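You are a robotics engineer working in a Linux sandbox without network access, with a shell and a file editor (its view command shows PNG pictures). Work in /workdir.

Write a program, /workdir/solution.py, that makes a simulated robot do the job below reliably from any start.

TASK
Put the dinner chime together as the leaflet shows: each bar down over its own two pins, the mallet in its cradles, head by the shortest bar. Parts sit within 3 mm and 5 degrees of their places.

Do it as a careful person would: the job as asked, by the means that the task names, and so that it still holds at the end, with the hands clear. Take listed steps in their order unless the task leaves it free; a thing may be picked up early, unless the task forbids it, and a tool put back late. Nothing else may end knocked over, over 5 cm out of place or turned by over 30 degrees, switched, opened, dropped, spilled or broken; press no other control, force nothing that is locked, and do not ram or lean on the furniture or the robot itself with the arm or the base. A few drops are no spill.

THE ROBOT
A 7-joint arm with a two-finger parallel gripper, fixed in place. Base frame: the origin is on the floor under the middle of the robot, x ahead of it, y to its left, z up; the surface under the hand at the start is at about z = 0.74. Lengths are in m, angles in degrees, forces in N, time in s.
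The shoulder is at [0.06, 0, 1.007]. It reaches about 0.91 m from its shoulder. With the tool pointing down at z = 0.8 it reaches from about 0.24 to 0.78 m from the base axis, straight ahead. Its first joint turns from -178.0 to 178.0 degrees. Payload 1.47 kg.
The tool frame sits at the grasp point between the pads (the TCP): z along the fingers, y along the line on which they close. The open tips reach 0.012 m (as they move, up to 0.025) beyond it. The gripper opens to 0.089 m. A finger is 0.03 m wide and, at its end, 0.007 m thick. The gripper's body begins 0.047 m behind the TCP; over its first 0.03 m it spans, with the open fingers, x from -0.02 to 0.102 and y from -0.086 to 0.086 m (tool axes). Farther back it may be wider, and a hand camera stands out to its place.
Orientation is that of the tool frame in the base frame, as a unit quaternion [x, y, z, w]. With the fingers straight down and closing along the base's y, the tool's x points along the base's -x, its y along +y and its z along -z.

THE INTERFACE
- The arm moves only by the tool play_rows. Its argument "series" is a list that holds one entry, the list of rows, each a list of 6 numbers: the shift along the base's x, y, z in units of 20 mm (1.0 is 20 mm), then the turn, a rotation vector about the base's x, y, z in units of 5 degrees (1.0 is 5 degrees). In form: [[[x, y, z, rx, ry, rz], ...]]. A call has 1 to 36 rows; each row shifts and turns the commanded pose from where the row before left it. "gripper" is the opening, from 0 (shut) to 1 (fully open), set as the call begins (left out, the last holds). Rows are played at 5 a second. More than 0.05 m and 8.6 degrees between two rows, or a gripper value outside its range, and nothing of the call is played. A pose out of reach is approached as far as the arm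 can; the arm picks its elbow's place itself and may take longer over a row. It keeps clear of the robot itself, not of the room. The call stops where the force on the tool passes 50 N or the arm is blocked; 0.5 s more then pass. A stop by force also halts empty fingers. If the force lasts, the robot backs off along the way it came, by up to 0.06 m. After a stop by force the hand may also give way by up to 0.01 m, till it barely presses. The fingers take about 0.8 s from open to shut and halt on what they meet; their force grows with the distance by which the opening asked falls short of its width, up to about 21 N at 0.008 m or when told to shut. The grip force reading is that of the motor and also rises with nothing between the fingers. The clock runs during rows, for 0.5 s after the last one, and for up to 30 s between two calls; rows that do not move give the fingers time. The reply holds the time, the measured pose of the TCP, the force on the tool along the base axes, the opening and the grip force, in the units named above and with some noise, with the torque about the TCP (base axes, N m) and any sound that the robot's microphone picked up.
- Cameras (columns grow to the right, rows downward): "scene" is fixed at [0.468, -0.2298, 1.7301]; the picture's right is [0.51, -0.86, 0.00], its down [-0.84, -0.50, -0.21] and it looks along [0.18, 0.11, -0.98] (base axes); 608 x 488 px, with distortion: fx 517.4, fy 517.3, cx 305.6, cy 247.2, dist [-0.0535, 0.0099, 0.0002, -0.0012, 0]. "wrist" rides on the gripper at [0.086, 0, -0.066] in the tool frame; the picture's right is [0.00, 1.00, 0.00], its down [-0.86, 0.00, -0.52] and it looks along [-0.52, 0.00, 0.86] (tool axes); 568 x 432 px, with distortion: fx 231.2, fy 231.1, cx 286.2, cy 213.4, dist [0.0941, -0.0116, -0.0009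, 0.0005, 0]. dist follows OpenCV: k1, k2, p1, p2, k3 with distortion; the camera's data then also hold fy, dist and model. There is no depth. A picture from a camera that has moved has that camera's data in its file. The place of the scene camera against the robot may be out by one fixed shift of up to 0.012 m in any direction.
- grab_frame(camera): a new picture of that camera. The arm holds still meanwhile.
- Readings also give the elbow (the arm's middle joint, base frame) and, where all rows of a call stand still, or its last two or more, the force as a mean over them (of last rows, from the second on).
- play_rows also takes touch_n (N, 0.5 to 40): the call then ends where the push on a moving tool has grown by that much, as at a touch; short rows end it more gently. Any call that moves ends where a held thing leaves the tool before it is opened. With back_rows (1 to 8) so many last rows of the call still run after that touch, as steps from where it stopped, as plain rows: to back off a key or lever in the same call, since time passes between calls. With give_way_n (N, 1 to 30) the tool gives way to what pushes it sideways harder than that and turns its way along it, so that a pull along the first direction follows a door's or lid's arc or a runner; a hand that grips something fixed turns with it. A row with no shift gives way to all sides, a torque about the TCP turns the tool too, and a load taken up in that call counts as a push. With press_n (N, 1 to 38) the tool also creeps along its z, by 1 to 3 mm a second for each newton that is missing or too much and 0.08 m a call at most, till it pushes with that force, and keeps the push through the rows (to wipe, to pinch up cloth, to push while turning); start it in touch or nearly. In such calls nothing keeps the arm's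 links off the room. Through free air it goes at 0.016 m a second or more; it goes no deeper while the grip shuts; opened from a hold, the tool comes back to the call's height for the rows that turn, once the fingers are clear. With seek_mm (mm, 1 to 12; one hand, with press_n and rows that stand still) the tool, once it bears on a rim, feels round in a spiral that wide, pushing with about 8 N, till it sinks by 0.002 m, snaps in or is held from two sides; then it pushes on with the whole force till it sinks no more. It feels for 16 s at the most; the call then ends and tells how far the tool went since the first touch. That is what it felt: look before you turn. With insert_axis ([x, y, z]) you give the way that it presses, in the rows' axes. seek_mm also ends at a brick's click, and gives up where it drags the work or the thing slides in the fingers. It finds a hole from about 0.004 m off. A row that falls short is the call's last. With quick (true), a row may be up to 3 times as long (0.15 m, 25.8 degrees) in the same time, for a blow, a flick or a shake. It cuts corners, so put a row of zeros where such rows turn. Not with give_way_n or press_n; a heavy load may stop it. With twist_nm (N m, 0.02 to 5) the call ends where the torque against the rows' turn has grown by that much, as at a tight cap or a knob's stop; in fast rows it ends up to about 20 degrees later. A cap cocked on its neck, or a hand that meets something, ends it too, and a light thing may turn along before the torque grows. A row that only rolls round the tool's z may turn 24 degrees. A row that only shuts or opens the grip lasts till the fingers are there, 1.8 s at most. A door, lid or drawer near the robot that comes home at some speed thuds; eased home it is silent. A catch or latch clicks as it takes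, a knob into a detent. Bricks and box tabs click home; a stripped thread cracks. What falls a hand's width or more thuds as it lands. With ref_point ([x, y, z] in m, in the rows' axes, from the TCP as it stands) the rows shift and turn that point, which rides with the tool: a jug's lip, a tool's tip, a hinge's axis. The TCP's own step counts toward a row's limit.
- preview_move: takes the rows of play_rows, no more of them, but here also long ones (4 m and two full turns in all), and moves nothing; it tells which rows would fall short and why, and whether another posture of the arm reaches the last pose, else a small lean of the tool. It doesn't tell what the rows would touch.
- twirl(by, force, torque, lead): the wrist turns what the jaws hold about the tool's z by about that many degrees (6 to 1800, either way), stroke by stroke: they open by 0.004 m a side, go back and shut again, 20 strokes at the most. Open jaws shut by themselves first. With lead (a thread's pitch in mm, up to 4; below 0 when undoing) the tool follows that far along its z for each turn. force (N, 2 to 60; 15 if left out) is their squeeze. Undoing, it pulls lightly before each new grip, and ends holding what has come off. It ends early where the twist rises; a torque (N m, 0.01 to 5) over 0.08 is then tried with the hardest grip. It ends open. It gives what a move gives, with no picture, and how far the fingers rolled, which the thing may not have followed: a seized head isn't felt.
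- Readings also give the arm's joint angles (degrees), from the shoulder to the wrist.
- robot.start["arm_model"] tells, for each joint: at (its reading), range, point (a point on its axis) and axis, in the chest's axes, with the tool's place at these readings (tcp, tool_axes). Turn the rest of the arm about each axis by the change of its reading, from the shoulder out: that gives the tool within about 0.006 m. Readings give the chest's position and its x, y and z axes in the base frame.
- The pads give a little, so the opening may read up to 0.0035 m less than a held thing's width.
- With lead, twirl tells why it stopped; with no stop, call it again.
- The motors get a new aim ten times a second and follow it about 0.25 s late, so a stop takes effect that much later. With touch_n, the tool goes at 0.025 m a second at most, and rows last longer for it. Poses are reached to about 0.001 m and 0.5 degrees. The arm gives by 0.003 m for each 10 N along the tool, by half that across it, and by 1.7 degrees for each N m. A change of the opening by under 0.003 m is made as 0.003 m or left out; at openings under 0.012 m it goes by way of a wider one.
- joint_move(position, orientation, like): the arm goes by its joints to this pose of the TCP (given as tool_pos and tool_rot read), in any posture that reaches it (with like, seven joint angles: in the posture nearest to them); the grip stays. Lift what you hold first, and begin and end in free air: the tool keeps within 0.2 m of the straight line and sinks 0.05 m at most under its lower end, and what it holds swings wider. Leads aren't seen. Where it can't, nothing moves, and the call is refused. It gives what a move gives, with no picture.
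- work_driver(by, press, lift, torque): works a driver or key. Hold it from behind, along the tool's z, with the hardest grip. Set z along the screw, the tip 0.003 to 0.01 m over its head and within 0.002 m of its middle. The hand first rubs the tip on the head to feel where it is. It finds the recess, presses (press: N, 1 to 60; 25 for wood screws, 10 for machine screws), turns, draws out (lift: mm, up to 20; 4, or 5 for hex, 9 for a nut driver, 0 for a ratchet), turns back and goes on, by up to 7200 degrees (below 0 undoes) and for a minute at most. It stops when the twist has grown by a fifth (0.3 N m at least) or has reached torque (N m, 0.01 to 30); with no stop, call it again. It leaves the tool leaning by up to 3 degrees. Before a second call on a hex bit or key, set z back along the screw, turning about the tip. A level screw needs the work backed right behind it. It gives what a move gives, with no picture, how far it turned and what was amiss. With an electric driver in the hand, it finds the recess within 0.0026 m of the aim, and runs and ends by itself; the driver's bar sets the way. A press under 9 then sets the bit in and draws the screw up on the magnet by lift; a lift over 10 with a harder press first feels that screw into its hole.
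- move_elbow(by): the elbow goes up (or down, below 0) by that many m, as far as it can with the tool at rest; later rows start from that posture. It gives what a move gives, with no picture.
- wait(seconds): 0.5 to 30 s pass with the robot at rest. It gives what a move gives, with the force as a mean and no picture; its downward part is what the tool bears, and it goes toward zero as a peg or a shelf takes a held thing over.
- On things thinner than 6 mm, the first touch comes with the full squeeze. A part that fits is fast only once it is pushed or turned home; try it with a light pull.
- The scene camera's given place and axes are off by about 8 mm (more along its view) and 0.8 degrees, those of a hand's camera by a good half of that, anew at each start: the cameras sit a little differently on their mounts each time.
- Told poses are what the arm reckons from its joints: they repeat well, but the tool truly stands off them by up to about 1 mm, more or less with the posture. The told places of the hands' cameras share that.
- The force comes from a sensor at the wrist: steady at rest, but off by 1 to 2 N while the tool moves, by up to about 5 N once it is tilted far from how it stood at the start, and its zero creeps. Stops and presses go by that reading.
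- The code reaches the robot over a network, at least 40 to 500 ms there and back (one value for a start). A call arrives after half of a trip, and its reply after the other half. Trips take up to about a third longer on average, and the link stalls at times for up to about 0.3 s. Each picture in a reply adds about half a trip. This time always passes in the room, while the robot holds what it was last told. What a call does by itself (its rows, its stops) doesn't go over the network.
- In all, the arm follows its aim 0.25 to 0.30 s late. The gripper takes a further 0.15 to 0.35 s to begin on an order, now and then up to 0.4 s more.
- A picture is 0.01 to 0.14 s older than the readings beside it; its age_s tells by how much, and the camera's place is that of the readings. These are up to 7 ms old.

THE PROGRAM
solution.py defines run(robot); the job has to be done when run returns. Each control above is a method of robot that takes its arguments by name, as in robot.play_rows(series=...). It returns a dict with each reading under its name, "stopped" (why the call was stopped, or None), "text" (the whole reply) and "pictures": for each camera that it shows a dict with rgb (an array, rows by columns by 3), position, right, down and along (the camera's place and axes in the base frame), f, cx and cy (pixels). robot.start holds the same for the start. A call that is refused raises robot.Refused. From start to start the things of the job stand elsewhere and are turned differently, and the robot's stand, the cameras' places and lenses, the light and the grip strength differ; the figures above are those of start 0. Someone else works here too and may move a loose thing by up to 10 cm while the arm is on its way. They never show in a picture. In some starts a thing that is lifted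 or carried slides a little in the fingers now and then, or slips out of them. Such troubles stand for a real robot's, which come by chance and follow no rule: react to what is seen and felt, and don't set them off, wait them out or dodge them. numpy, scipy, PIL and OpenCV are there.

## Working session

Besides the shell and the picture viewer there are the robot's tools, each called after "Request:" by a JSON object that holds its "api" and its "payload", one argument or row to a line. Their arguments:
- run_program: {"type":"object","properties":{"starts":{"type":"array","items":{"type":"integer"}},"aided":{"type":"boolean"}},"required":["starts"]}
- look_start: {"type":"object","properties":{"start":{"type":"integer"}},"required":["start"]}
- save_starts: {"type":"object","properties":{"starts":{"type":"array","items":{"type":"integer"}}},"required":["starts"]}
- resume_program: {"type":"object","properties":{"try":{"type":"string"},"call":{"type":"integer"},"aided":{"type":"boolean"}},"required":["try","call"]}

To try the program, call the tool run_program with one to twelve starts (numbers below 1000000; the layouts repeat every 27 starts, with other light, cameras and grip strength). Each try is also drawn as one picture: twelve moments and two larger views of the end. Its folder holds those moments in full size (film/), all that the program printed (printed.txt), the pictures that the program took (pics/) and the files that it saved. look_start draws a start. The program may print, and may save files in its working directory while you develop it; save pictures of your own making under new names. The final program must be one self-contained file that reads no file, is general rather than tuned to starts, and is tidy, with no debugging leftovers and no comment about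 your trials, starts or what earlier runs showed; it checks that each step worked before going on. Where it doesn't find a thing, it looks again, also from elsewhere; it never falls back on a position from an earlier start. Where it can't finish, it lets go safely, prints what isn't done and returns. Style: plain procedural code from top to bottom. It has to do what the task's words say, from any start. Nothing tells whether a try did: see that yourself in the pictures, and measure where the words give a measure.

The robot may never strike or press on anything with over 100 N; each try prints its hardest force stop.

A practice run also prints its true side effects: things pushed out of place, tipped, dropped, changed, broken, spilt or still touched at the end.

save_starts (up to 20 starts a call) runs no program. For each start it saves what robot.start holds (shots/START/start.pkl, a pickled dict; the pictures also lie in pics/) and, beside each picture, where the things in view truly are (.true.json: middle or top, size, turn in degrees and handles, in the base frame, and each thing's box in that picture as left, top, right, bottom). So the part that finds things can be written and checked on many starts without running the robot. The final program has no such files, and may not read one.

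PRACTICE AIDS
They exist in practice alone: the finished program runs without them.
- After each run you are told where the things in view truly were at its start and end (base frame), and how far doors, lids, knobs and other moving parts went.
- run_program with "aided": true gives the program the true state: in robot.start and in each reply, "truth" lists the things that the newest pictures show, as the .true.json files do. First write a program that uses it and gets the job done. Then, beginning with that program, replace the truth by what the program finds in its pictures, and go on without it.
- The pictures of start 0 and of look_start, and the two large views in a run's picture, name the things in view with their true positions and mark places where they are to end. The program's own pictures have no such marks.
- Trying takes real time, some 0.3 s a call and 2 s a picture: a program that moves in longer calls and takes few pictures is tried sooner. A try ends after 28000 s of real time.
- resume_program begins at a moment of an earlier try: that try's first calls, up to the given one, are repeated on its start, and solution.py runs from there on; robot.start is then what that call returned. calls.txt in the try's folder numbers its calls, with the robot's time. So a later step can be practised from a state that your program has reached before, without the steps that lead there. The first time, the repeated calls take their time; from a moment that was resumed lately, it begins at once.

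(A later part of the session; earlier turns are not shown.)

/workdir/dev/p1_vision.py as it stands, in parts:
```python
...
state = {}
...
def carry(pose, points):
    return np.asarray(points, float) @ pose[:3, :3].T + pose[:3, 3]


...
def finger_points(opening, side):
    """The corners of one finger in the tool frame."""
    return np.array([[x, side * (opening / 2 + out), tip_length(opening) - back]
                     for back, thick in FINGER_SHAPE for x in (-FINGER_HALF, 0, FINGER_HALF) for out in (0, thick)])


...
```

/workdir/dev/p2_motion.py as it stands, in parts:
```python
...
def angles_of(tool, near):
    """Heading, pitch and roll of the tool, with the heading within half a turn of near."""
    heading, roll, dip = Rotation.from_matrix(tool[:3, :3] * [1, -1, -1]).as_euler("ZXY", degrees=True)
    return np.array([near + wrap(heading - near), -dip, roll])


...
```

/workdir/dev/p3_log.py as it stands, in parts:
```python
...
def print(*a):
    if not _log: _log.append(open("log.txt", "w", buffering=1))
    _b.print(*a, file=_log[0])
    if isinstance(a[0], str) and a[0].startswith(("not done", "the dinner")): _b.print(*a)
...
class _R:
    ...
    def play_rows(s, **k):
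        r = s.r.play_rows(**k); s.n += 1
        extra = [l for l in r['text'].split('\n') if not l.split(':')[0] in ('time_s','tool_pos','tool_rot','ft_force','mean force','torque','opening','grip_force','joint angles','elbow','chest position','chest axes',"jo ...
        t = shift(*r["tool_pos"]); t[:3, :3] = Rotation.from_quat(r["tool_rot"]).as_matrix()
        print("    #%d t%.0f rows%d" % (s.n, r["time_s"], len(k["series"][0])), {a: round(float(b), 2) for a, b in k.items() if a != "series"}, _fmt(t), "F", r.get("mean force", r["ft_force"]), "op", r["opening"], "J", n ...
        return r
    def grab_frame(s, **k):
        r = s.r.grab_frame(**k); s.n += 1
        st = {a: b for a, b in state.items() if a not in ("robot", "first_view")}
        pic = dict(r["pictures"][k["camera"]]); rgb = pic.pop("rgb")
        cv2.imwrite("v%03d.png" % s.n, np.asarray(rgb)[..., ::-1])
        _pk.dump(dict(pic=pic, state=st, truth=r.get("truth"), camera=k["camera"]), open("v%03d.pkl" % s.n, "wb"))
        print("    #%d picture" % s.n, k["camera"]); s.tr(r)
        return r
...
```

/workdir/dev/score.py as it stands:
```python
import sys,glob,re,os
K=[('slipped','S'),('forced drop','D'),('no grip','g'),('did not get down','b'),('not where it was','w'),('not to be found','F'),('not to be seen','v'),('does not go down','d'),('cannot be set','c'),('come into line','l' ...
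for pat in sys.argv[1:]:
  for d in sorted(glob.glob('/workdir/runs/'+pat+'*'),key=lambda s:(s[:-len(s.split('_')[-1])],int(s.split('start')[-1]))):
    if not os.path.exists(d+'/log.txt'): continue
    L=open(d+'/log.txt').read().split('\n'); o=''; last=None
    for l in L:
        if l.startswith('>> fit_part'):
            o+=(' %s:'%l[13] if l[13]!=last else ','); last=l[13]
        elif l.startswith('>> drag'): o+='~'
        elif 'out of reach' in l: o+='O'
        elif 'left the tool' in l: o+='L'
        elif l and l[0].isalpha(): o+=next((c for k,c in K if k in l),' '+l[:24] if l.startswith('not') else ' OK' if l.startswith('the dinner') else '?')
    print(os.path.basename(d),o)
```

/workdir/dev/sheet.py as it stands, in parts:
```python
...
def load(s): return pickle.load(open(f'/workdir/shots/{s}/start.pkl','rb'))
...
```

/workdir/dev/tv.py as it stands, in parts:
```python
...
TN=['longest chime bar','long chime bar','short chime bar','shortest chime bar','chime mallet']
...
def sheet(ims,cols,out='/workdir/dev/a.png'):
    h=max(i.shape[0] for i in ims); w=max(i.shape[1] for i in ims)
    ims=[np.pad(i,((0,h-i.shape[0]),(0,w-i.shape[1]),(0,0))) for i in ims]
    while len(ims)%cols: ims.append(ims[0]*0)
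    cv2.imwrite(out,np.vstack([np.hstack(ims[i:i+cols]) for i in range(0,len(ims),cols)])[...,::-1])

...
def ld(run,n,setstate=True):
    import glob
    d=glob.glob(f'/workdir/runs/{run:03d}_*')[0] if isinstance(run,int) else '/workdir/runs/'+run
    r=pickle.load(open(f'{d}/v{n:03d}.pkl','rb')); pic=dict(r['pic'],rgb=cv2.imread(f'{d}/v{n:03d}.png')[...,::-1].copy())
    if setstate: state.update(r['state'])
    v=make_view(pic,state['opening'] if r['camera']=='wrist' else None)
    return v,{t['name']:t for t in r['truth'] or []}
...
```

```bash
cd /workdir; python3 dev/score.py 016_; awk '/>> fit_part \(1, 0/{p=1} p' runs/016_start104/log.txt | cut -c1-260 | sed 's/ J \[[^]]*\]//' | head -110
```

```text
016_start100  0: 1: 2:LS,LS, 3: 4:w, OK
016_start101  0: 1: 2: 3: 4: OK
016_start102  0: 1: 2: 3: 4: OK
016_start103  0: 1: 2: 3: 4: OK
016_start104  0:LS, 1:,F,F,F,F,F 2:l, 3:LS, 4: 1:F,g~,g~,g~,g~,g~,g~,g~,g~,g~,g~,g~ not done: long bar
016_start105  0: 1: 2: 3: 4:v, OK
016_start106  0: 1: 2: 3: 4: OK
016_start107  0: 1: 2: 3: 4: OK
016_start108  0: 1: 2: 3:L, 4: OK
016_start109  0: 1: 2:L, 3: 4:LS, OK
016_start110  0: 1: 2: 3: 4:L, OK
016_start111  0: 1: 2: 3: 4: OK
>> fit_part (1, 0)
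    #50 t119 rows12 {} <0.4202 -0.1496 1.0193 | -22.7 -0.1 -0.2> F [-0.74, -0.4, 0.38] op 0.0403 
    #51 joint_move [0.4197, -0.1503, 1.0203] [-23.0, -17.0, 1.0, 126.0, 0.0, 71.0, -0.0] None
    #52 t128 rows13 {'gripper': 1.0} <0.6539 -0.0376 0.8591 | -1.0 25.0 0.3> F [0.32, -0.41, 0.0] op 0.0888 
    #53 picture wrist
  find_parts = {3:<0.6862 0.0310 0.7547 | 178.8 -0.7 1.9>, 1:<0.6845 -0.0400 0.7557 | 178.6 -0.9 1.3>}  (3.1s)
  off_seat = (0.1486, 0.0394)  (0.0s)
>> pick (1, <0.6845 -0.0400 0.7557 | 178.6 -0.9 1.3>, 0)
  plan_grip = (<0.6814 -0.0395 0.7764 | -1.3 24.1 -1.3>, 0.0480, <-0.0056 0.0000 0.0201 | -180.0 -25.0 0.0>)  (0.0s)
    #54 t133 rows6 {'gripper': 0.54} <0.6816 -0.0398 0.8535 | -1.5 24.1 -1.3> F [-0.08, -0.66, 0.07] op 0.0487 
    #55 t136 rows8 {'touch_n': 4.0, 'gripper': 0.54} <0.6818 -0.0399 0.8265 | -1.0 24.1 -1.3> F [-0.28, -0.56, 0.23] op 0.0487 
    #56 picture wrist
  refit = <0.6842 -0.0403 0.7554 | 178.6 -0.5 1.4>  (0.0s)
  plan_grip = (<0.6809 -0.0397 0.7760 | -1.3 24.5 -1.4>, 0.0480, <-0.0056 0.0000 0.0201 | -180.0 -25.0 0.0>)  (0.0s)
    #57 t138 rows7 {'touch_n': 4.0, 'gripper': 0.54} <0.6806 -0.0397 0.8065 | -1.4 24.0 -1.2> F [-0.18, -0.54, -0.05] op 0.0487 
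    #58 picture wrist
  refit = <0.6843 -0.0402 0.7558 | 178.5 -0.5 1.3>  (0.0s)
    #59 t142 rows9 {'touch_n': 4.0} <0.6806 -0.0401 0.7754 | -1.5 25.0 -1.7> F [-0.45, -0.4, -0.22] op 0.0487 
    #60 picture wrist
  refit = <0.6842 -0.0403 0.7561 | 178.6 -0.9 1.4>  (0.0s)
    #61 t144 rows3 {'gripper': 0.0} <0.6805 -0.0401 0.7753 | -1.4 25.0 -1.7> F [-0.51, -0.47, -0.06] op 0.0319 
    #62 t146 rows6 {} <0.6807 -0.0402 0.8001 | -1.4 24.9 -1.7> F [-0.36, -0.61, -1.09] op 0.0319 
    #63 picture wrist
      TRUTH long chime bar ([0.685, -0.041, 0.781], -91.0, 0)
  measure_in_hand = True (-0.0046, 0.0002, 0.0192) tip -26.5 <0.6846 -0.0410 0.7808 | 178.7 -1.6 1.4> (0.0s)
  pick = True  (0.2s)
>> set_in (1)
  off_seat = (0.1475, 0.0148)  (0.0s)
    #64 t149 rows6 {} <0.6808 -0.0402 0.8536 | -1.5 25.0 -1.7> F [-0.45, -0.72, -1.01] op 0.0319 
    #65 t151 rows7 {} <0.6650 -0.1862 0.8535 | -0.5 26.5 -0.1> F [-0.37, -0.73, -0.95] op 0.0319 
    #66 picture wrist
      TRUTH long chime bar ([0.67, -0.187, 0.835], -90.0, 2)
  measure_in_hand = True (-0.0040, 0.0005, 0.0182) tip -24.4 <0.6696 -0.1867 0.8354 | 179.8 2.0 -0.2> (0.0s)
  update_box = True <0.6499 -0.2101 0.7399 | -90.5 0.0 -0.0> (0.0s)
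  off_seat = (0.0010, 0.0425)  (0.0s)
    #67 t154 rows7 {'touch_n': 4.0} <0.6661 -0.1865 0.8322 | -0.9 24.5 -0.3> F [-0.19, -0.41, -1.15] op 0.0319 
    #68 picture wrist
      TRUTH long chime bar ([0.67, -0.187, 0.813], -91.0, 1)
  measure_in_hand = True (-0.0038, 0.0003, 0.0178) tip -24.8 <0.6700 -0.1869 0.8144 | 179.4 -0.3 -0.0> (0.0s)
  update_box = True <0.6497 -0.2100 0.7400 | -90.5 0.0 0.0> (0.0s)
  off_seat = (0.0003, 0.0202)  (0.0s)
    #69 t156 rows7 {'touch_n': 3.0} <0.6668 -0.1870 0.8152 | -0.9 24.5 -0.2> F [-0.8, -0.8, 0.3] op 0.0319 ["stopped in row 6: the force on the tool changed by as much as was asked; the commanded pose now lies on the row's line
    #70 t158 rows6 {'touch_n': 3.0} <0.6668 -0.1870 0.8152 | -1.0 24.5 -0.1> F [-0.4, -0.8, 0.7] op 0.0319 ["stopped in row 3: the force on the tool changed by as much as was asked; the commanded pose now lies on the row's line
    #71 picture wrist
      TRUTH long chime bar ([0.671, -0.187, 0.796], -91.0, 1)
  measure_in_hand = True (-0.0038, -0.0000, 0.0178) tip -24.5 <0.6707 -0.1871 0.7974 | 179.3 -0.0 -0.2> (0.0s)
  update_box = True <0.6500 -0.2101 0.7401 | -90.5 0.0 0.0> (0.0s)
  off_seat = (0.0007, 0.0028)  (0.0s)
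  set_in = True  (0.2s)
    #72 t159 rows3 {'gripper': 0.45} <0.6668 -0.1866 0.8149 | -0.8 24.5 -0.1> F [-5.47, -2.53, 8.42] op 0.0364 ['stops so far: 1, the hardest at 50 N', 'stopped in row 1: the force on the tool passed its limit at 50 N (the read
    #73 t162 rows6 {} <0.6664 -0.1868 0.8548 | -1.0 24.6 -0.1> F [-0.56, -0.34, -1.39] op 0.0319 ['stops so far: 1, the hardest at 50 N']
    #74 picture wrist
      TRUTH longest chime bar ([0.673, -0.143, 0.794], -91.0, 0)
      TRUTH long chime bar ([0.671, -0.187, 0.832], -91.0, 1)
  update_box = True <0.6504 -0.2111 0.7398 | -91.0 0.0 0.0> (0.0s)
  refit = None  (0.0s)
  is_seated = False  (0.0s)
  fit_part = False  (3.6s)
>> fit_part (1, 1)
    #75 t164 rows6 {'gripper': 1.0} <0.6225 -0.2018 0.8806 | -19.5 25.0 -0.1> F [-0.67, -0.8, -0.07] op 0.0888 ['stops so far: 1, the hardest at 50 N']
    #76 picture wrist
      TRUTH long chime bar ([0.659, -0.208, 0.806], -101.0, 90)
  update_box = True <0.6507 -0.2112 0.7399 | -91.0 0.0 0.0> (0.0s)
    #77 t167 rows6 {'gripper': 1.0} <0.6403 -0.1862 0.8976 | -1.1 24.8 -0.1> F [-0.75, -0.49, 0.06] op 0.0888 ['stops so far: 1, the hardest at 50 N']
    #78 picture wrist
  update_box = True <0.6506 -0.2111 0.7399 | -91.0 0.0 -0.0> (0.0s)
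  find_parts = {2:<0.7140 -0.4197 0.7543 | -149.3 -2.7 1.5>, 3:<0.6861 0.0318 0.7557 | 179.2 -0.5 1.0>, 0:<0.6732 -0.1418 0.7946 | 179.0 -0.8 -5.1>}  (3.8s)
    #79 t173 rows6 {'gripper': 1.0} <0.6427 -0.1788 0.9297 | -16.7 25.1 0.1> F [-0.57, -0.67, 0.17] op 0.0888 ['stops so far: 1, the hardest at 50 N']
    #80 picture wrist
  find_parts = {2:<0.7147 -0.4187 0.7544 | -146.7 0.6 0.2>, 3:<0.6862 0.0323 0.7543 | -1.0 0.4 -0.9>, 0:<0.6736 -0.1420 0.7952 | -0.9 1.4 4.1>}  (3.6s)
    #81 picture scene
  find_parts = {2:<0.7117 -0.4106 0.7722 | -146.5 0.1 0.0>, 4:<0.4009 -0.3233 0.7610 | -105.4 0.0 -0.0>}  (0.7s)
    #82 t181 rows10 {'gripper': 1.0} <0.5950 -0.3825 0.9098 | -35.4 24.9 0.2> F [-0.39, -0.92, 0.12] op 0.0888 ['stops so far: 1, the hardest at 50 N']
    #83 picture wrist
  find_parts = {2:<0.7137 -0.4174 0.7561 | -146.6 2.7 5.7>}  (2.0s)
    #84 t187 rows11 {'gripper': 1.0} <0.5914 -0.1419 0.9096 | -15.3 25.1 -0.1> F [-0.51, -0.27, -0.06] op 0.0888 ['stops so far: 1, the hardest at 50 N']
    #85 picture wrist
  find_parts = {3:<0.6866 0.0319 0.7553 | 179.0 -0.5 -0.1>, 0:<0.6732 -0.1423 0.7969 | 178.8 -1.5 -0.6>}  (3.1s)
    #86 t193 rows10 {'gripper': 1.0} <0.5909 0.0949 0.9101 | 10.0 24.9 -0.1> F [-0.61, -0.34, 0.33] op 0.0888 ['stops so far: 1, the hardest at 50 N']
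    #87 picture wrist
  find_parts = {3:<0.6866 0.0295 0.7551 | 178.8 0.6 3.6>}  (0.7s)
    #88 t197 rows9 {'gripper': 1.0} <0.3899 0.0457 0.9094 | 8.4 25.1 0.4> F [-0.75, -0.43, -0.14] op 0.0888 ['stops so far: 1, the hardest at 50 N']
    #89 picture wrist
  find_parts = {}  (0.2s)
    #90 t201 rows10 {'gripper': 1.0} <0.3944 -0.1856 0.9111 | -29.3 24.8 -0.3> F [-0.42, -0.92, -0.02] op 0.0888 ['stops so far: 1, the hardest at 50 N']
    #91 picture wrist
  find_parts = {4:<0.4058 -0.3266 0.7495 | -106.1 -3.0 -0.0>}  (0.6s)
    #92 t205 rows11 {'gripper': 1.0} <0.3819 -0.4258 0.9096 | -53.0 25.2 0.0> F [-0.38, -0.54, 0.15] op 0.0888 ['stops so far: 1, the hardest at 50 N']
    #93 picture wrist
  find_parts = {4:<0.4056 -0.3253 0.7493 | -106.1 -2.9 0.0>}  (1.0s)
    #94 t213 rows27 {'gripper': 1.0} <0.2590 0.2992 0.9893 | 56.1 0.3 -0.0> F [-0.55, 0.1, 0.1] op 0.0888 ['stops so far: 1, the hardest at 50 N']
    #95 picture scene
  find_parts = {3:<0.6868 0.0513 0.7394 | 179.2 0.0 0.0>, 0:<0.6685 -0.1345 0.8055 | -0.6 -0.1 0.0>, 2:<0.7118 -0.4106 0.7721 | -146.5 0.1 0.0>, 4:<0.4011 -0.3231 0.7632 | -105.4 -2.9 -0.1>}  (0.8s)
the long bar is not to be found
  fit_part = False  (16.9s)
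>> fit_part (1, 2)
    #96 t220 rows23 {'gripper': 1.0} <0.6224 -0.2006 0.8804 | -19.3 25.0 0.0> F [-0.35, -0.84, 0.26] op 0.0888 ['stops so far: 1, the hardest at 50 N']
    #97 picture wrist
  update_box = True <0.6504 -0.2110 0.7398 | -91.0 0.0 0.0> (0.0s)
    #98 t223 rows6 {'gripper': 1.0} <0.6406 -0.1867 0.8971 | -1.2 25.0 -0.1> F [-0.53, -0.28, -0.07] op 0.0888 ['stops so far: 1, the hardest at 50 N']
    #99 picture wrist
  update_box = True <0.6506 -0.2111 0.7396 | -91.1 -0.0 0.0> (0.0s)
  find_parts = {2:<0.7146 -0.4198 0.7534 | -147.3 -0.1 0.6>, 3:<0.6859 0.0323 0.7549 | 179.0 -0.3 0.9>, 0:<0.6734 -0.1418 0.7946 | 179.1 -1.2 -5.8>}  (4.7s)
    #100 t230 rows6 {'gripper': 1.0} <0.6424 -0.1786 0.9302 | -16.7 25.1 -0.0> F [-0.42, -0.59, -0.03] op 0.0888 ['stops so far: 1, the hardest at 50 N']
    #101 picture wrist
  find_parts = {2:<0.7146 -0.4191 0.7541 | -146.9 0.4 0.4>, 3:<0.6859 0.0323 0.7547 | 178.6 0.1 0.6>, 0:<0.6731 -0.1419 0.7958 | -1.0 0.8 4.2>}  (4.1s)
    #102 picture scene
  find_parts = {2:<0.7117 -0.4106 0.7724 | -146.5 0.1 0.0>, 4:<0.4011 -0.3231 0.7637 | -105.3 -2.9 -0.1>}  (0.8s)
    #103 t239 rows10 {'gripper': 1.0} <0.5947 -0.3822 0.9108 | -35.3 24.6 0.2> F [-0.31, -0.71, -0.15] op 0.0888 ['stops so far: 1, the hardest at 50 N']
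    #104 picture wrist
```

View /workdir/runs/016_start104/film.png

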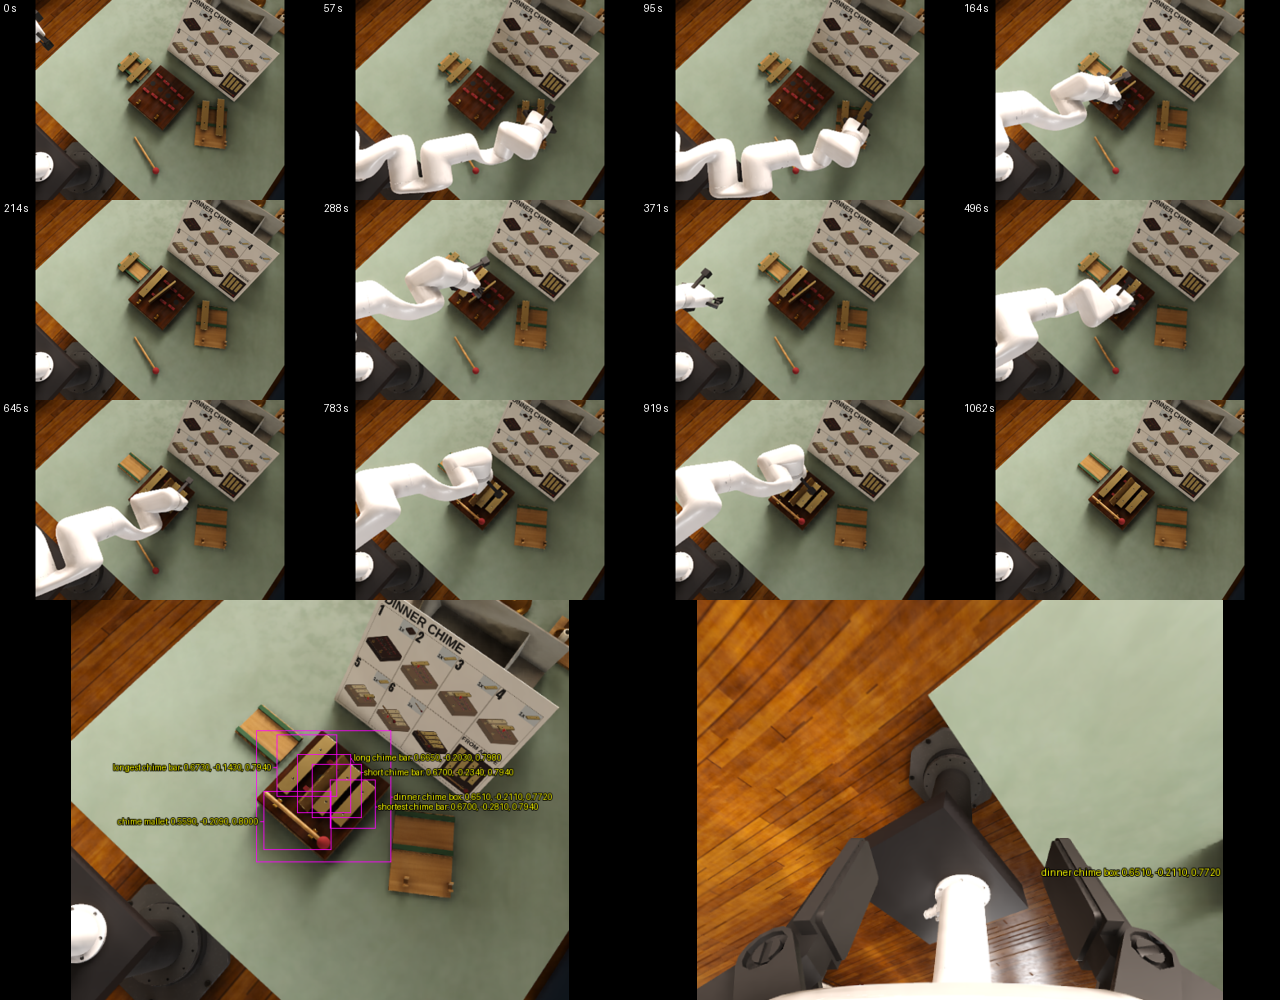

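```bash
cd /workdir; grep -E '^    #(69|70|72) ' runs/016_start104/log.txt; sed -n '68,76p' runs/016_start104/calls.txt; python3 - <<'E'
exec(open('/workdir/dev/tv.py').read()); exec(open('/workdir/dev/p2_motion.py').read())
ims=[]
for n in (68,71,74,76):
    v,T=ld('016_start104',n); ims.append(cv2.resize(np.clip(v['rgb']*1.4,0,255).astype(np.uint8)[60:400,110:460],None,fx=2,fy=2,interpolation=cv2.INTER_CUBIC))
    if n==71:
        for s in (-1,1): print(carry(np.linalg.inv(state['box'])@state['tool'],finger_points(0.032,s)[:12]).round(4)[[0,1,4,5,6,7,10,11]])
sheet(ims,2)
E
```

```text
    #69 t156 rows7 {'touch_n': 3.0} <0.6668 -0.1870 0.8152 | -0.9 24.5 -0.2> F [-0.8, -0.8, 0.3] op 0.0319 J [-31, 31, 14, 111, 3, 15, -22] ["stopped in row 6: the force on the tool changed by as much as was asked; the commanded pose now lies on the row's line, as far along as the tool got"]
    #70 t158 rows6 {'touch_n': 3.0} <0.6668 -0.1870 0.8152 | -1.0 24.5 -0.1> F [-0.4, -0.8, 0.7] op 0.0319 J [-31, 31, 14, 111, 3, 15, -22] ["stopped in row 3: the force on the tool changed by as much as was asked; the commanded pose now lies on the row's line, as far along as the tool got"]
    #72 t159 rows3 {'gripper': 0.45} <0.6668 -0.1866 0.8149 | -0.8 24.5 -0.1> F [-5.47, -2.53, 8.42] op 0.0364 J [-31, 32, 14, 111, 3, 15, -23] ['stops so far: 1, the hardest at 50 N', 'stopped in row 1: the force on the tool passed its limit at 50 N (the readings are from after the stop); the commanded pose is now the measured one']
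68 154.2 s grab_frame
69 156.5 s play_rows
70 157.9 s play_rows
71 158.2 s grab_frame
72 159.4 s play_rows
73 161.5 s play_rows
74 161.8 s grab_frame
75 164.1 s play_rows
76 164.4 s grab_frame
[[-0.0391  0.0136  0.0466]
 [-0.0461  0.0136  0.0466]
 [-0.0389  0.0409  0.0591]
 [-0.0459  0.0409  0.059 ]
 [-0.0392  0.0086  0.0576]
 [-0.0472  0.0087  0.0575]
 [-0.039   0.0359  0.07  ]
 [-0.047   0.036   0.07  ]]
[[-0.0071  0.0133  0.0467]
 [-0.0001  0.0133  0.0467]
 [-0.0069  0.0406  0.0592]
 [ 0.0001  0.0406  0.0592]
 [-0.0072  0.0084  0.0576]
 [ 0.0008  0.0083  0.0577]
 [-0.007   0.0357  0.0701]
 [ 0.001   0.0356  0.0701]]
```

View /workdir/dev/a.png

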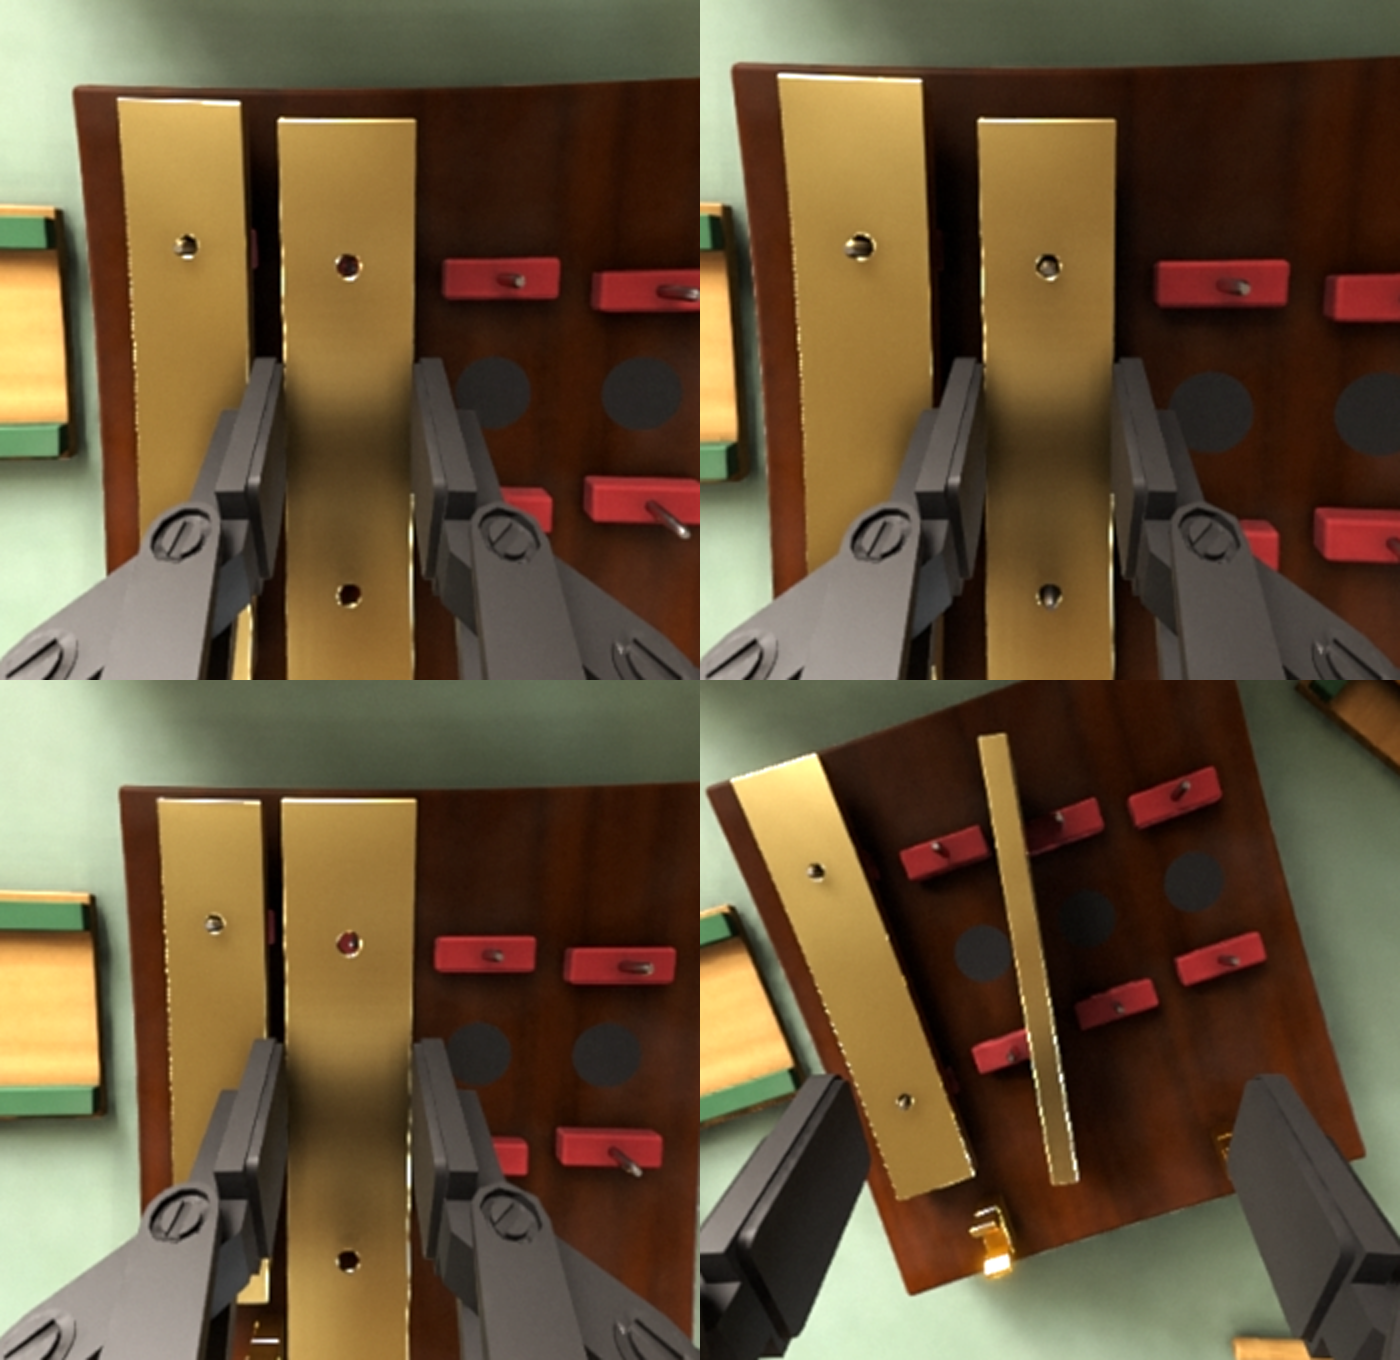

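```bash
cd /workdir; cat > dev/t22.py <<'E'
exec(open('/workdir/dev/tv.py').read()); exec(open('/workdir/dev/p2_motion.py').read())
import glob,re,os
R=[]
for d in [d for p in sys.argv[1:] for d in sorted(glob.glob('/workdir/runs/'+p+'*')) if os.path.exists(d+'/log.txt')]:
    L=open(d+'/log.txt').read().split('\n')
    for i,l in enumerate(L):
        m=re.match(r'\s+#(\d+) picture',l)
        if m: n=int(m[1])
        if l.startswith('>> fit_part'): part=int(l[13])
        if l.startswith('  set_in = True') and part<4 and 'gripper' in L[i+1]:
            r=pickle.load(open(f'{d}/v{n:03d}.pkl','rb')); s=r['state']; T={t['name']:t for t in r['truth']}
            F=eval(re.search(r'F (\[.*?\])',L[i+1])[1]); op=float(re.search(r'op (\S+)',L[i+1])[1])
            j=max(k for k in range(i) if ' rows' in L[k]); F0=eval(re.search(r'F (\[.*?\])',L[j])[1])
            j=min(k for k in range(i+2,len(L)) if ' rows' in L[k]); F1=eval(re.search(r'F (\[.*?\])',L[j])[1])
            low=min(carry(s['tool'],finger_points(0.032,sd))[:,2].min() for sd in (-1,1))-0.784
            if TN[part] not in T: continue
            R.append((os.path.basename(d),n,part,low*1e3,T[TN[part]]['centre'][2]*1e3-794.5,T[TN[part]]['tilt']%180,angles_of(s['tool'],0)[1],op*1e3,*(np.array(F0)-F1),*(np.array(F)-F1)))
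print(len(R)); A=np.array([r[3:] for r in R]); np.set_printoptions(suppress=True,linewidth=200)
print('low pct',np.percentile(A[:,0],[0,5,25,50,75,95,100]).round(1))
for lo,hi in ((-9,1),(1,1.5),(1.5,2),(2,2.5),(2.5,3),(3,3.5),(3.5,4),(4,5),(5,99)):
    B=A[(A[:,0]>=lo)&(A[:,0]<hi)]
    if len(B): print(lo,hi,len(B),'barz',B[:,1].mean().round(2),'F0z',B[:,7].mean().round(2),'Fz after open mean/max',B[:,10].mean().round(2),B[:,10].max().round(2),'Fy',abs(B[:,9]).max().round(2))
for r in sorted(R,key=lambda r:-np.linalg.norm(r[-3:]))[:14]: print(r[:3],np.round(r[3:],1))
E
python3 dev/t22.py 008 009 010 011 012 013 016
```

```text
313
low pct [ 0.4  1.2  2.9  3.9  5.7 10.8 13.4]
-9 1 11 barz 0.59 F0z 1.41 Fz after open mean/max -0.08 0.1 Fy 1.98
1 1.5 12 barz 0.5 F0z 1.1 Fz after open mean/max 0.01 0.32 Fy 1.93
1.5 2 16 barz 0.5 F0z 0.81 Fz after open mean/max -0.04 0.28 Fy 1.96
2 2.5 14 barz 0.43 F0z 0.76 Fz after open mean/max -0.07 0.21 Fy 2.0
2.5 3 33 barz 0.8 F0z 0.87 Fz after open mean/max 0.3 9.81 Fy 2.19
3 3.5 43 barz 0.66 F0z 0.96 Fz after open mean/max 0.0 0.27 Fy 1.65
3.5 4 41 barz 0.55 F0z 0.73 Fz after open mean/max 0.01 0.29 Fy 2.53
4 5 46 barz 0.5 F0z 0.35 Fz after open mean/max 0.0 0.43 Fy 0.36
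5 99 97 barz 0.58 F0z 0.63 Fz after open mean/max 0.05 0.9 Fy 1.31
('016_start104', 71, 1) [ 2.6  1.5  1.  24.5 36.4  0.2 -0.5  2.1 -4.9 -2.2  9.8]
('010_start14', 90, 1) [ 3.6  0.5  0.  15.1 40.  -0.7  0.6  0.7  0.4  2.5 -0.7]
('010_start14', 139, 2) [ 3.8  0.5  1.  10.4 40.  -0.1  0.2 -0.1  0.8  2.2 -0.5]
('012_start5', 97, 1) [ 1.8  0.5  0.  24.9 40.  -0.1  0.5  0.5 -2.   0.5 -0.1]
('012_start5', 196, 3) [ 1.2  0.5  0.  24.3 40.   0.3  0.4  0.  -2.   0.2  0.2]
('016_start106', 56, 1) [ 1.3  0.5  0.  25.1 39.9 -0.5  0.2 -0.   0.4 -1.9 -0.5]
('008_start3', 98, 3) [ 0.5  0.5  0.  23.9 40.  -0.1 -0.  -0.1  0.2 -2.  -0.3]
('012_start1', 122, 1) [ 2.   0.5  1.  24.2 40.  -0.2  0.  -0.2 -0.3 -2.  -0.1]
('012_start9', 184, 3) [ 1.3  0.5  0.  23.9 40.  -0.1 -0.3  0.7 -0.5 -1.9  0.2]
('016_start103', 53, 1) [ 1.9  0.5  1.  24.  40.  -0.4  0.   0.6 -0.3 -2.   0.3]
('010_start15', 65, 1) [ 2.1  0.5  0.  23.9 40.   0.2 -0.3  4.2 -0.1 -2.  -0.1]
('016_start101', 97, 3) [ 1.   0.5  0.  24.1 40.  -1.1  1.4  4.3  0.4  1.9 -0.3]
('016_start105', 110, 3) [ 0.9  0.5  1.  23.2 40.1 -0.2 -0.   0.6  2.  -0.  -0.1]
('013_start39', 108, 3) [ 1.6  0.5  1.  23.  40.  -0.3  0.5  0.2  0.   1.9 -0.4]
```

```bash
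cd /workdir; cat > solution.py <<'E'
import numpy as np
def show(r):
    print(r["tool_pos"], r["ft_force"], r["torque"], r["opening"], r["grip_force"], r["stopped"], [(t["centre"], t["tilt"]) for t in r.get("truth", []) if t["name"] == "long chime bar"])
def run(robot):
    r = robot.play_rows(series=[[[0.0] * 6] * 3], gripper=0.0399 / 0.0887); show(r); print(r["text"])
    for k in range(2):
        r = robot.play_rows(series=[[[0.0] * 6] * 3], gripper=0.0399 / 0.0887); show(r)
    r = robot.play_rows(series=[[[0, 0, 0.5, 0, 0, 0]] * 4]); show(r)
    r = robot.grab_frame(camera="wrist"); print([(t["name"], t["centre"], t["tilt"]) for t in r["truth"]])
E
```

```text
(no output)
```

Request:
{"api": "resume_program", "payload": {
  "try": "016_start104",
  "call": 71,
  "aided": true
}}

```text
start 104: the program ran to its end; ended at 165 s after 5 calls; force stops 1, the hardest at 50 N; side effects: none; picture: runs/017_start104/film.png
truly, at the start (base frame, m): dinner chime box middle [0.65, -0.21, 0.772], turned -91.0 degrees; longest chime bar middle [0.751, -0.476, 0.756], turned -57.0 degrees; long chime bar middle [0.685, -0.04, 0.756], turned -91.0 degrees; short chime bar middle [0.714, -0.417, 0.756], turned -57.0 degrees; shortest chime bar middle [0.687, 0.03, 0.756], turned -91.0 degrees; chime mallet middle [0.406, -0.326, 0.75], turned -106.0 degrees; left bar rest middle [0.686, -0.005, 0.746], turned -91.0 degrees
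truly, at the end (base frame, m): dinner chime box middle [0.651, -0.211, 0.772], turned -91.0 degrees; longest chime bar middle [0.673, -0.142, 0.794], turned -91.0 degrees; long chime bar middle [0.672, -0.188, 0.794], turned -91.0 degrees; short chime bar middle [0.714, -0.417, 0.756], turned -57.0 degrees; shortest chime bar middle [0.687, 0.03, 0.756], turned -91.0 degrees; chime mallet middle [0.406, -0.326, 0.75], turned -106.0 degrees; left bar rest middle [0.686, -0.005, 0.746], turned -91.0 degrees; leaflet middle [0.958, -0.277, 0.873], turned -91.0 degrees; right bar rest middle [0.695, -0.471, 0.754], turned -57.0 degrees
[0.6669, -0.1865, 0.815] [0.0, -0.6, 0.3] [0.09, 0.0, 0.04] 0.0364 1.7 stopped in row 1: the force on the tool passed its limit at 50 N (the readings are from after the stop); the commanded pose is now the measured one [([0.671, -0.188, 0.794], 0)]
time_s: 159.4
tool_pos: [0.6669, -0.1865, 0.815]
tool_rot: [0.977, -0.007, 0.212, 0.002]
ft_force: [0.0, -0.6, 0.3]
mean force: [-5.27, -2.47, 8.11]
torque: [0.09, 0.0, 0.04]
opening: 0.0364
grip_force: 1.7
joint angles: [-31.2, 31.5, 13.9, 111.2, 3.0, 14.9, -22.6]
elbow: [0.235, -0.091, 1.2301]
joints allow a turn about the tool's z of: [240.0, -200.0]
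chest position: [0.0, -0.0, 1.0071]
chest axes: [[1.0, 0.0, 0.0], [0.0, 1.0, 0.0], [0.0, 0.0, 1.0]]
stops so far: 1, the hardest at 50 N
stopped in row 1: the force on the tool passed its limit at 50 N (the readings are from after the stop); the commanded pose is now the measured one
[0.6674, -0.187, 0.8152] [-0.2, -0.3, 0.2] [0.04, -0.02, 0.01] 0.04 0.0 None [([0.672, -0.188, 0.794], 0)]
[0.6674, -0.187, 0.8153] [-0.3, -0.2, 0.1] [0.03, -0.04, 0.01] 0.04 0.1 None [([0.672, -0.188, 0.794], 0)]
[0.6668, -0.187, 0.8554] [-0.4, -0.6, -0.1] [0.08, -0.06, 0.03] 0.04 0.0 None [([0.672, -0.188, 0.794], 0)]
[('dinner chime box', [0.651, -0.211, 0.772], 0), ('longest chime bar', [0.673, -0.142, 0.794], 0), ('long chime bar', [0.672, -0.188, 0.794], 0), ('short chime bar', [0.714, -0.417, 0.756], 0), ('shortest chime bar', [0.687, 0.03, 0.756], 0), ('chime mallet', [0.406, -0.326, 0.75], 9), ('left bar rest', [0.686, -0.005, 0.746], 0), ('leaflet', [0.958, -0.277, 0.873], 0), ('right bar rest', [0.695, -0.471, 0.754], 0)]
```

```bash
cd /workdir; cat > solution.py <<'E'
import numpy as np
def show(r):
    print(r["tool_pos"], r["ft_force"], r.get("mean force"), r["opening"], r["grip_force"], (r["stopped"] or "")[:60], [(t["centre"], t["tilt"]) for t in r.get("truth", []) if t["name"] == "long chime bar"])
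def run(robot):
    for w in (0.029, 0.0325, 0.036, 0.040):
        r = robot.play_rows(series=[[[0.0] * 6] * 3], gripper=w / 0.0887); show(r)
    r = robot.play_rows(series=[[[0, 0, 0.5, 0, 0, 0]] * 4]); show(r)
E
```

```text
(no output)
```

Request:
{"api": "resume_program", "payload": {
  "try": "016_start104",
  "call": 71,
  "aided": true
}}

```text
start 104: the program ran to its end; ended at 166 s after 5 calls; force stops 1, the hardest at 50 N; side effects: none; picture: runs/018_start104/film.png
truly, at the start (base frame, m): dinner chime box middle [0.65, -0.21, 0.772], turned -91.0 degrees; longest chime bar middle [0.751, -0.476, 0.756], turned -57.0 degrees; long chime bar middle [0.685, -0.04, 0.756], turned -91.0 degrees; short chime bar middle [0.714, -0.417, 0.756], turned -57.0 degrees; shortest chime bar middle [0.687, 0.03, 0.756], turned -91.0 degrees; chime mallet middle [0.406, -0.326, 0.75], turned -106.0 degrees; left bar rest middle [0.686, -0.005, 0.746], turned -91.0 degrees
truly, at the end (base frame, m): dinner chime box middle [0.651, -0.211, 0.772], turned -91.0 degrees; longest chime bar middle [0.672, -0.142, 0.794], turned -91.0 degrees; long chime bar middle [0.671, -0.188, 0.794], turned -91.0 degrees; short chime bar middle [0.714, -0.417, 0.756], turned -57.0 degrees; shortest chime bar middle [0.687, 0.03, 0.756], turned -91.0 degrees; chime mallet middle [0.406, -0.326, 0.75], turned -106.0 degrees; left bar rest middle [0.686, -0.005, 0.746], turned -91.0 degrees; leaflet middle [0.958, -0.277, 0.873], turned -91.0 degrees; right bar rest middle [0.695, -0.471, 0.754], turned -57.0 degrees
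[0.6667, -0.1868, 0.8153] [-0.3, -1.0, 0.3] [-0.38, -0.92, 0.31] 0.0319 25.1  [([0.671, -0.187, 0.796], 1)]
[0.6668, -0.1864, 0.8152] [-0.4, -0.3, 0.0] [-4.75, -2.32, 7.15] 0.0412 0.2 stopped in row 2: the force on the tool passed its limit at  [([0.671, -0.189, 0.794], 0)]
[0.6667, -0.1864, 0.8154] [-0.4, -0.4, 0.0] [-0.4, -0.8, -0.02] 0.0361 0.1  [([0.671, -0.188, 0.794], 0)]
[0.6667, -0.1864, 0.8154] [-0.6, -0.6, 0.0] [-0.5, -0.47, 0.03] 0.04 0.1  [([0.671, -0.188, 0.794], 0)]
[0.667, -0.1872, 0.8556] [-0.8, -0.6, -0.1] None 0.04 0.0  [([0.671, -0.188, 0.794], 0)]
```

```bash
cd /workdir; cat > solution.py <<'E'
import numpy as np
def show(r):
    print(r["tool_pos"], r["ft_force"], r.get("mean force"), r["torque"], r["opening"], r["grip_force"], (r["stopped"] or "")[:60], [(t["centre"], t["tilt"]) for t in r.get("truth", []) if t["name"] == "long chime bar"])
def run(robot):
    r = robot.play_rows(series=[[[0.0] * 6] * 3]); show(r)
    r = robot.play_rows(series=[[[0, 0, 0.06, 0, 0, 0]] + [[0.0] * 6] * 3]); show(r)
    r = robot.play_rows(series=[[[0.0] * 6] * 3], gripper=0.04 / 0.0887); show(r)
E
```

```text
(no output)
```

Request:
{"api": "resume_program", "payload": {
  "try": "016_start104",
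  "call": 71,
  "aided": true
}}

```text
start 104: the program ran to its end; ended at 164 s after 3 calls; force stops 0; side effects: none; picture: runs/019_start104/film.png
truly, at the start (base frame, m): dinner chime box middle [0.65, -0.21, 0.772], turned -91.0 degrees; longest chime bar middle [0.751, -0.476, 0.756], turned -57.0 degrees; long chime bar middle [0.685, -0.04, 0.756], turned -91.0 degrees; short chime bar middle [0.714, -0.417, 0.756], turned -57.0 degrees; shortest chime bar middle [0.687, 0.03, 0.756], turned -91.0 degrees; chime mallet middle [0.406, -0.326, 0.75], turned -106.0 degrees; left bar rest middle [0.686, -0.005, 0.746], turned -91.0 degrees
truly, at the end (base frame, m): dinner chime box middle [0.65, -0.21, 0.772], turned -91.0 degrees; longest chime bar middle [0.671, -0.142, 0.794], turned -91.0 degrees; long chime bar middle [0.671, -0.187, 0.794], turned -91.0 degrees; short chime bar middle [0.714, -0.417, 0.756], turned -57.0 degrees; shortest chime bar middle [0.687, 0.03, 0.756], turned -91.0 degrees; chime mallet middle [0.406, -0.326, 0.75], turned -106.0 degrees; left bar rest middle [0.686, -0.005, 0.746], turned -91.0 degrees; right bar rest middle [0.695, -0.471, 0.754], turned -57.0 degrees; leaflet middle [0.958, -0.277, 0.873], turned -91.0 degrees
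[0.6667, -0.1868, 0.8153] [-0.4, -0.9, 0.3] [-0.38, -0.92, 0.31] [0.15, -0.01, 0.04] 0.0319 25.1  [([0.671, -0.187, 0.796], 1)]
[0.6667, -0.1867, 0.8163] [-0.4, -0.7, -1.0] [-0.35, -0.77, -0.98] [0.09, -0.05, 0.03] 0.0319 25.5  [([0.671, -0.187, 0.797], 1)]
[0.6666, -0.1867, 0.8162] [-0.4, -0.6, -0.1] [-0.44, -0.69, -0.35] [0.09, -0.06, 0.02] 0.0403 0.1  [([0.671, -0.187, 0.794], 0)]
```

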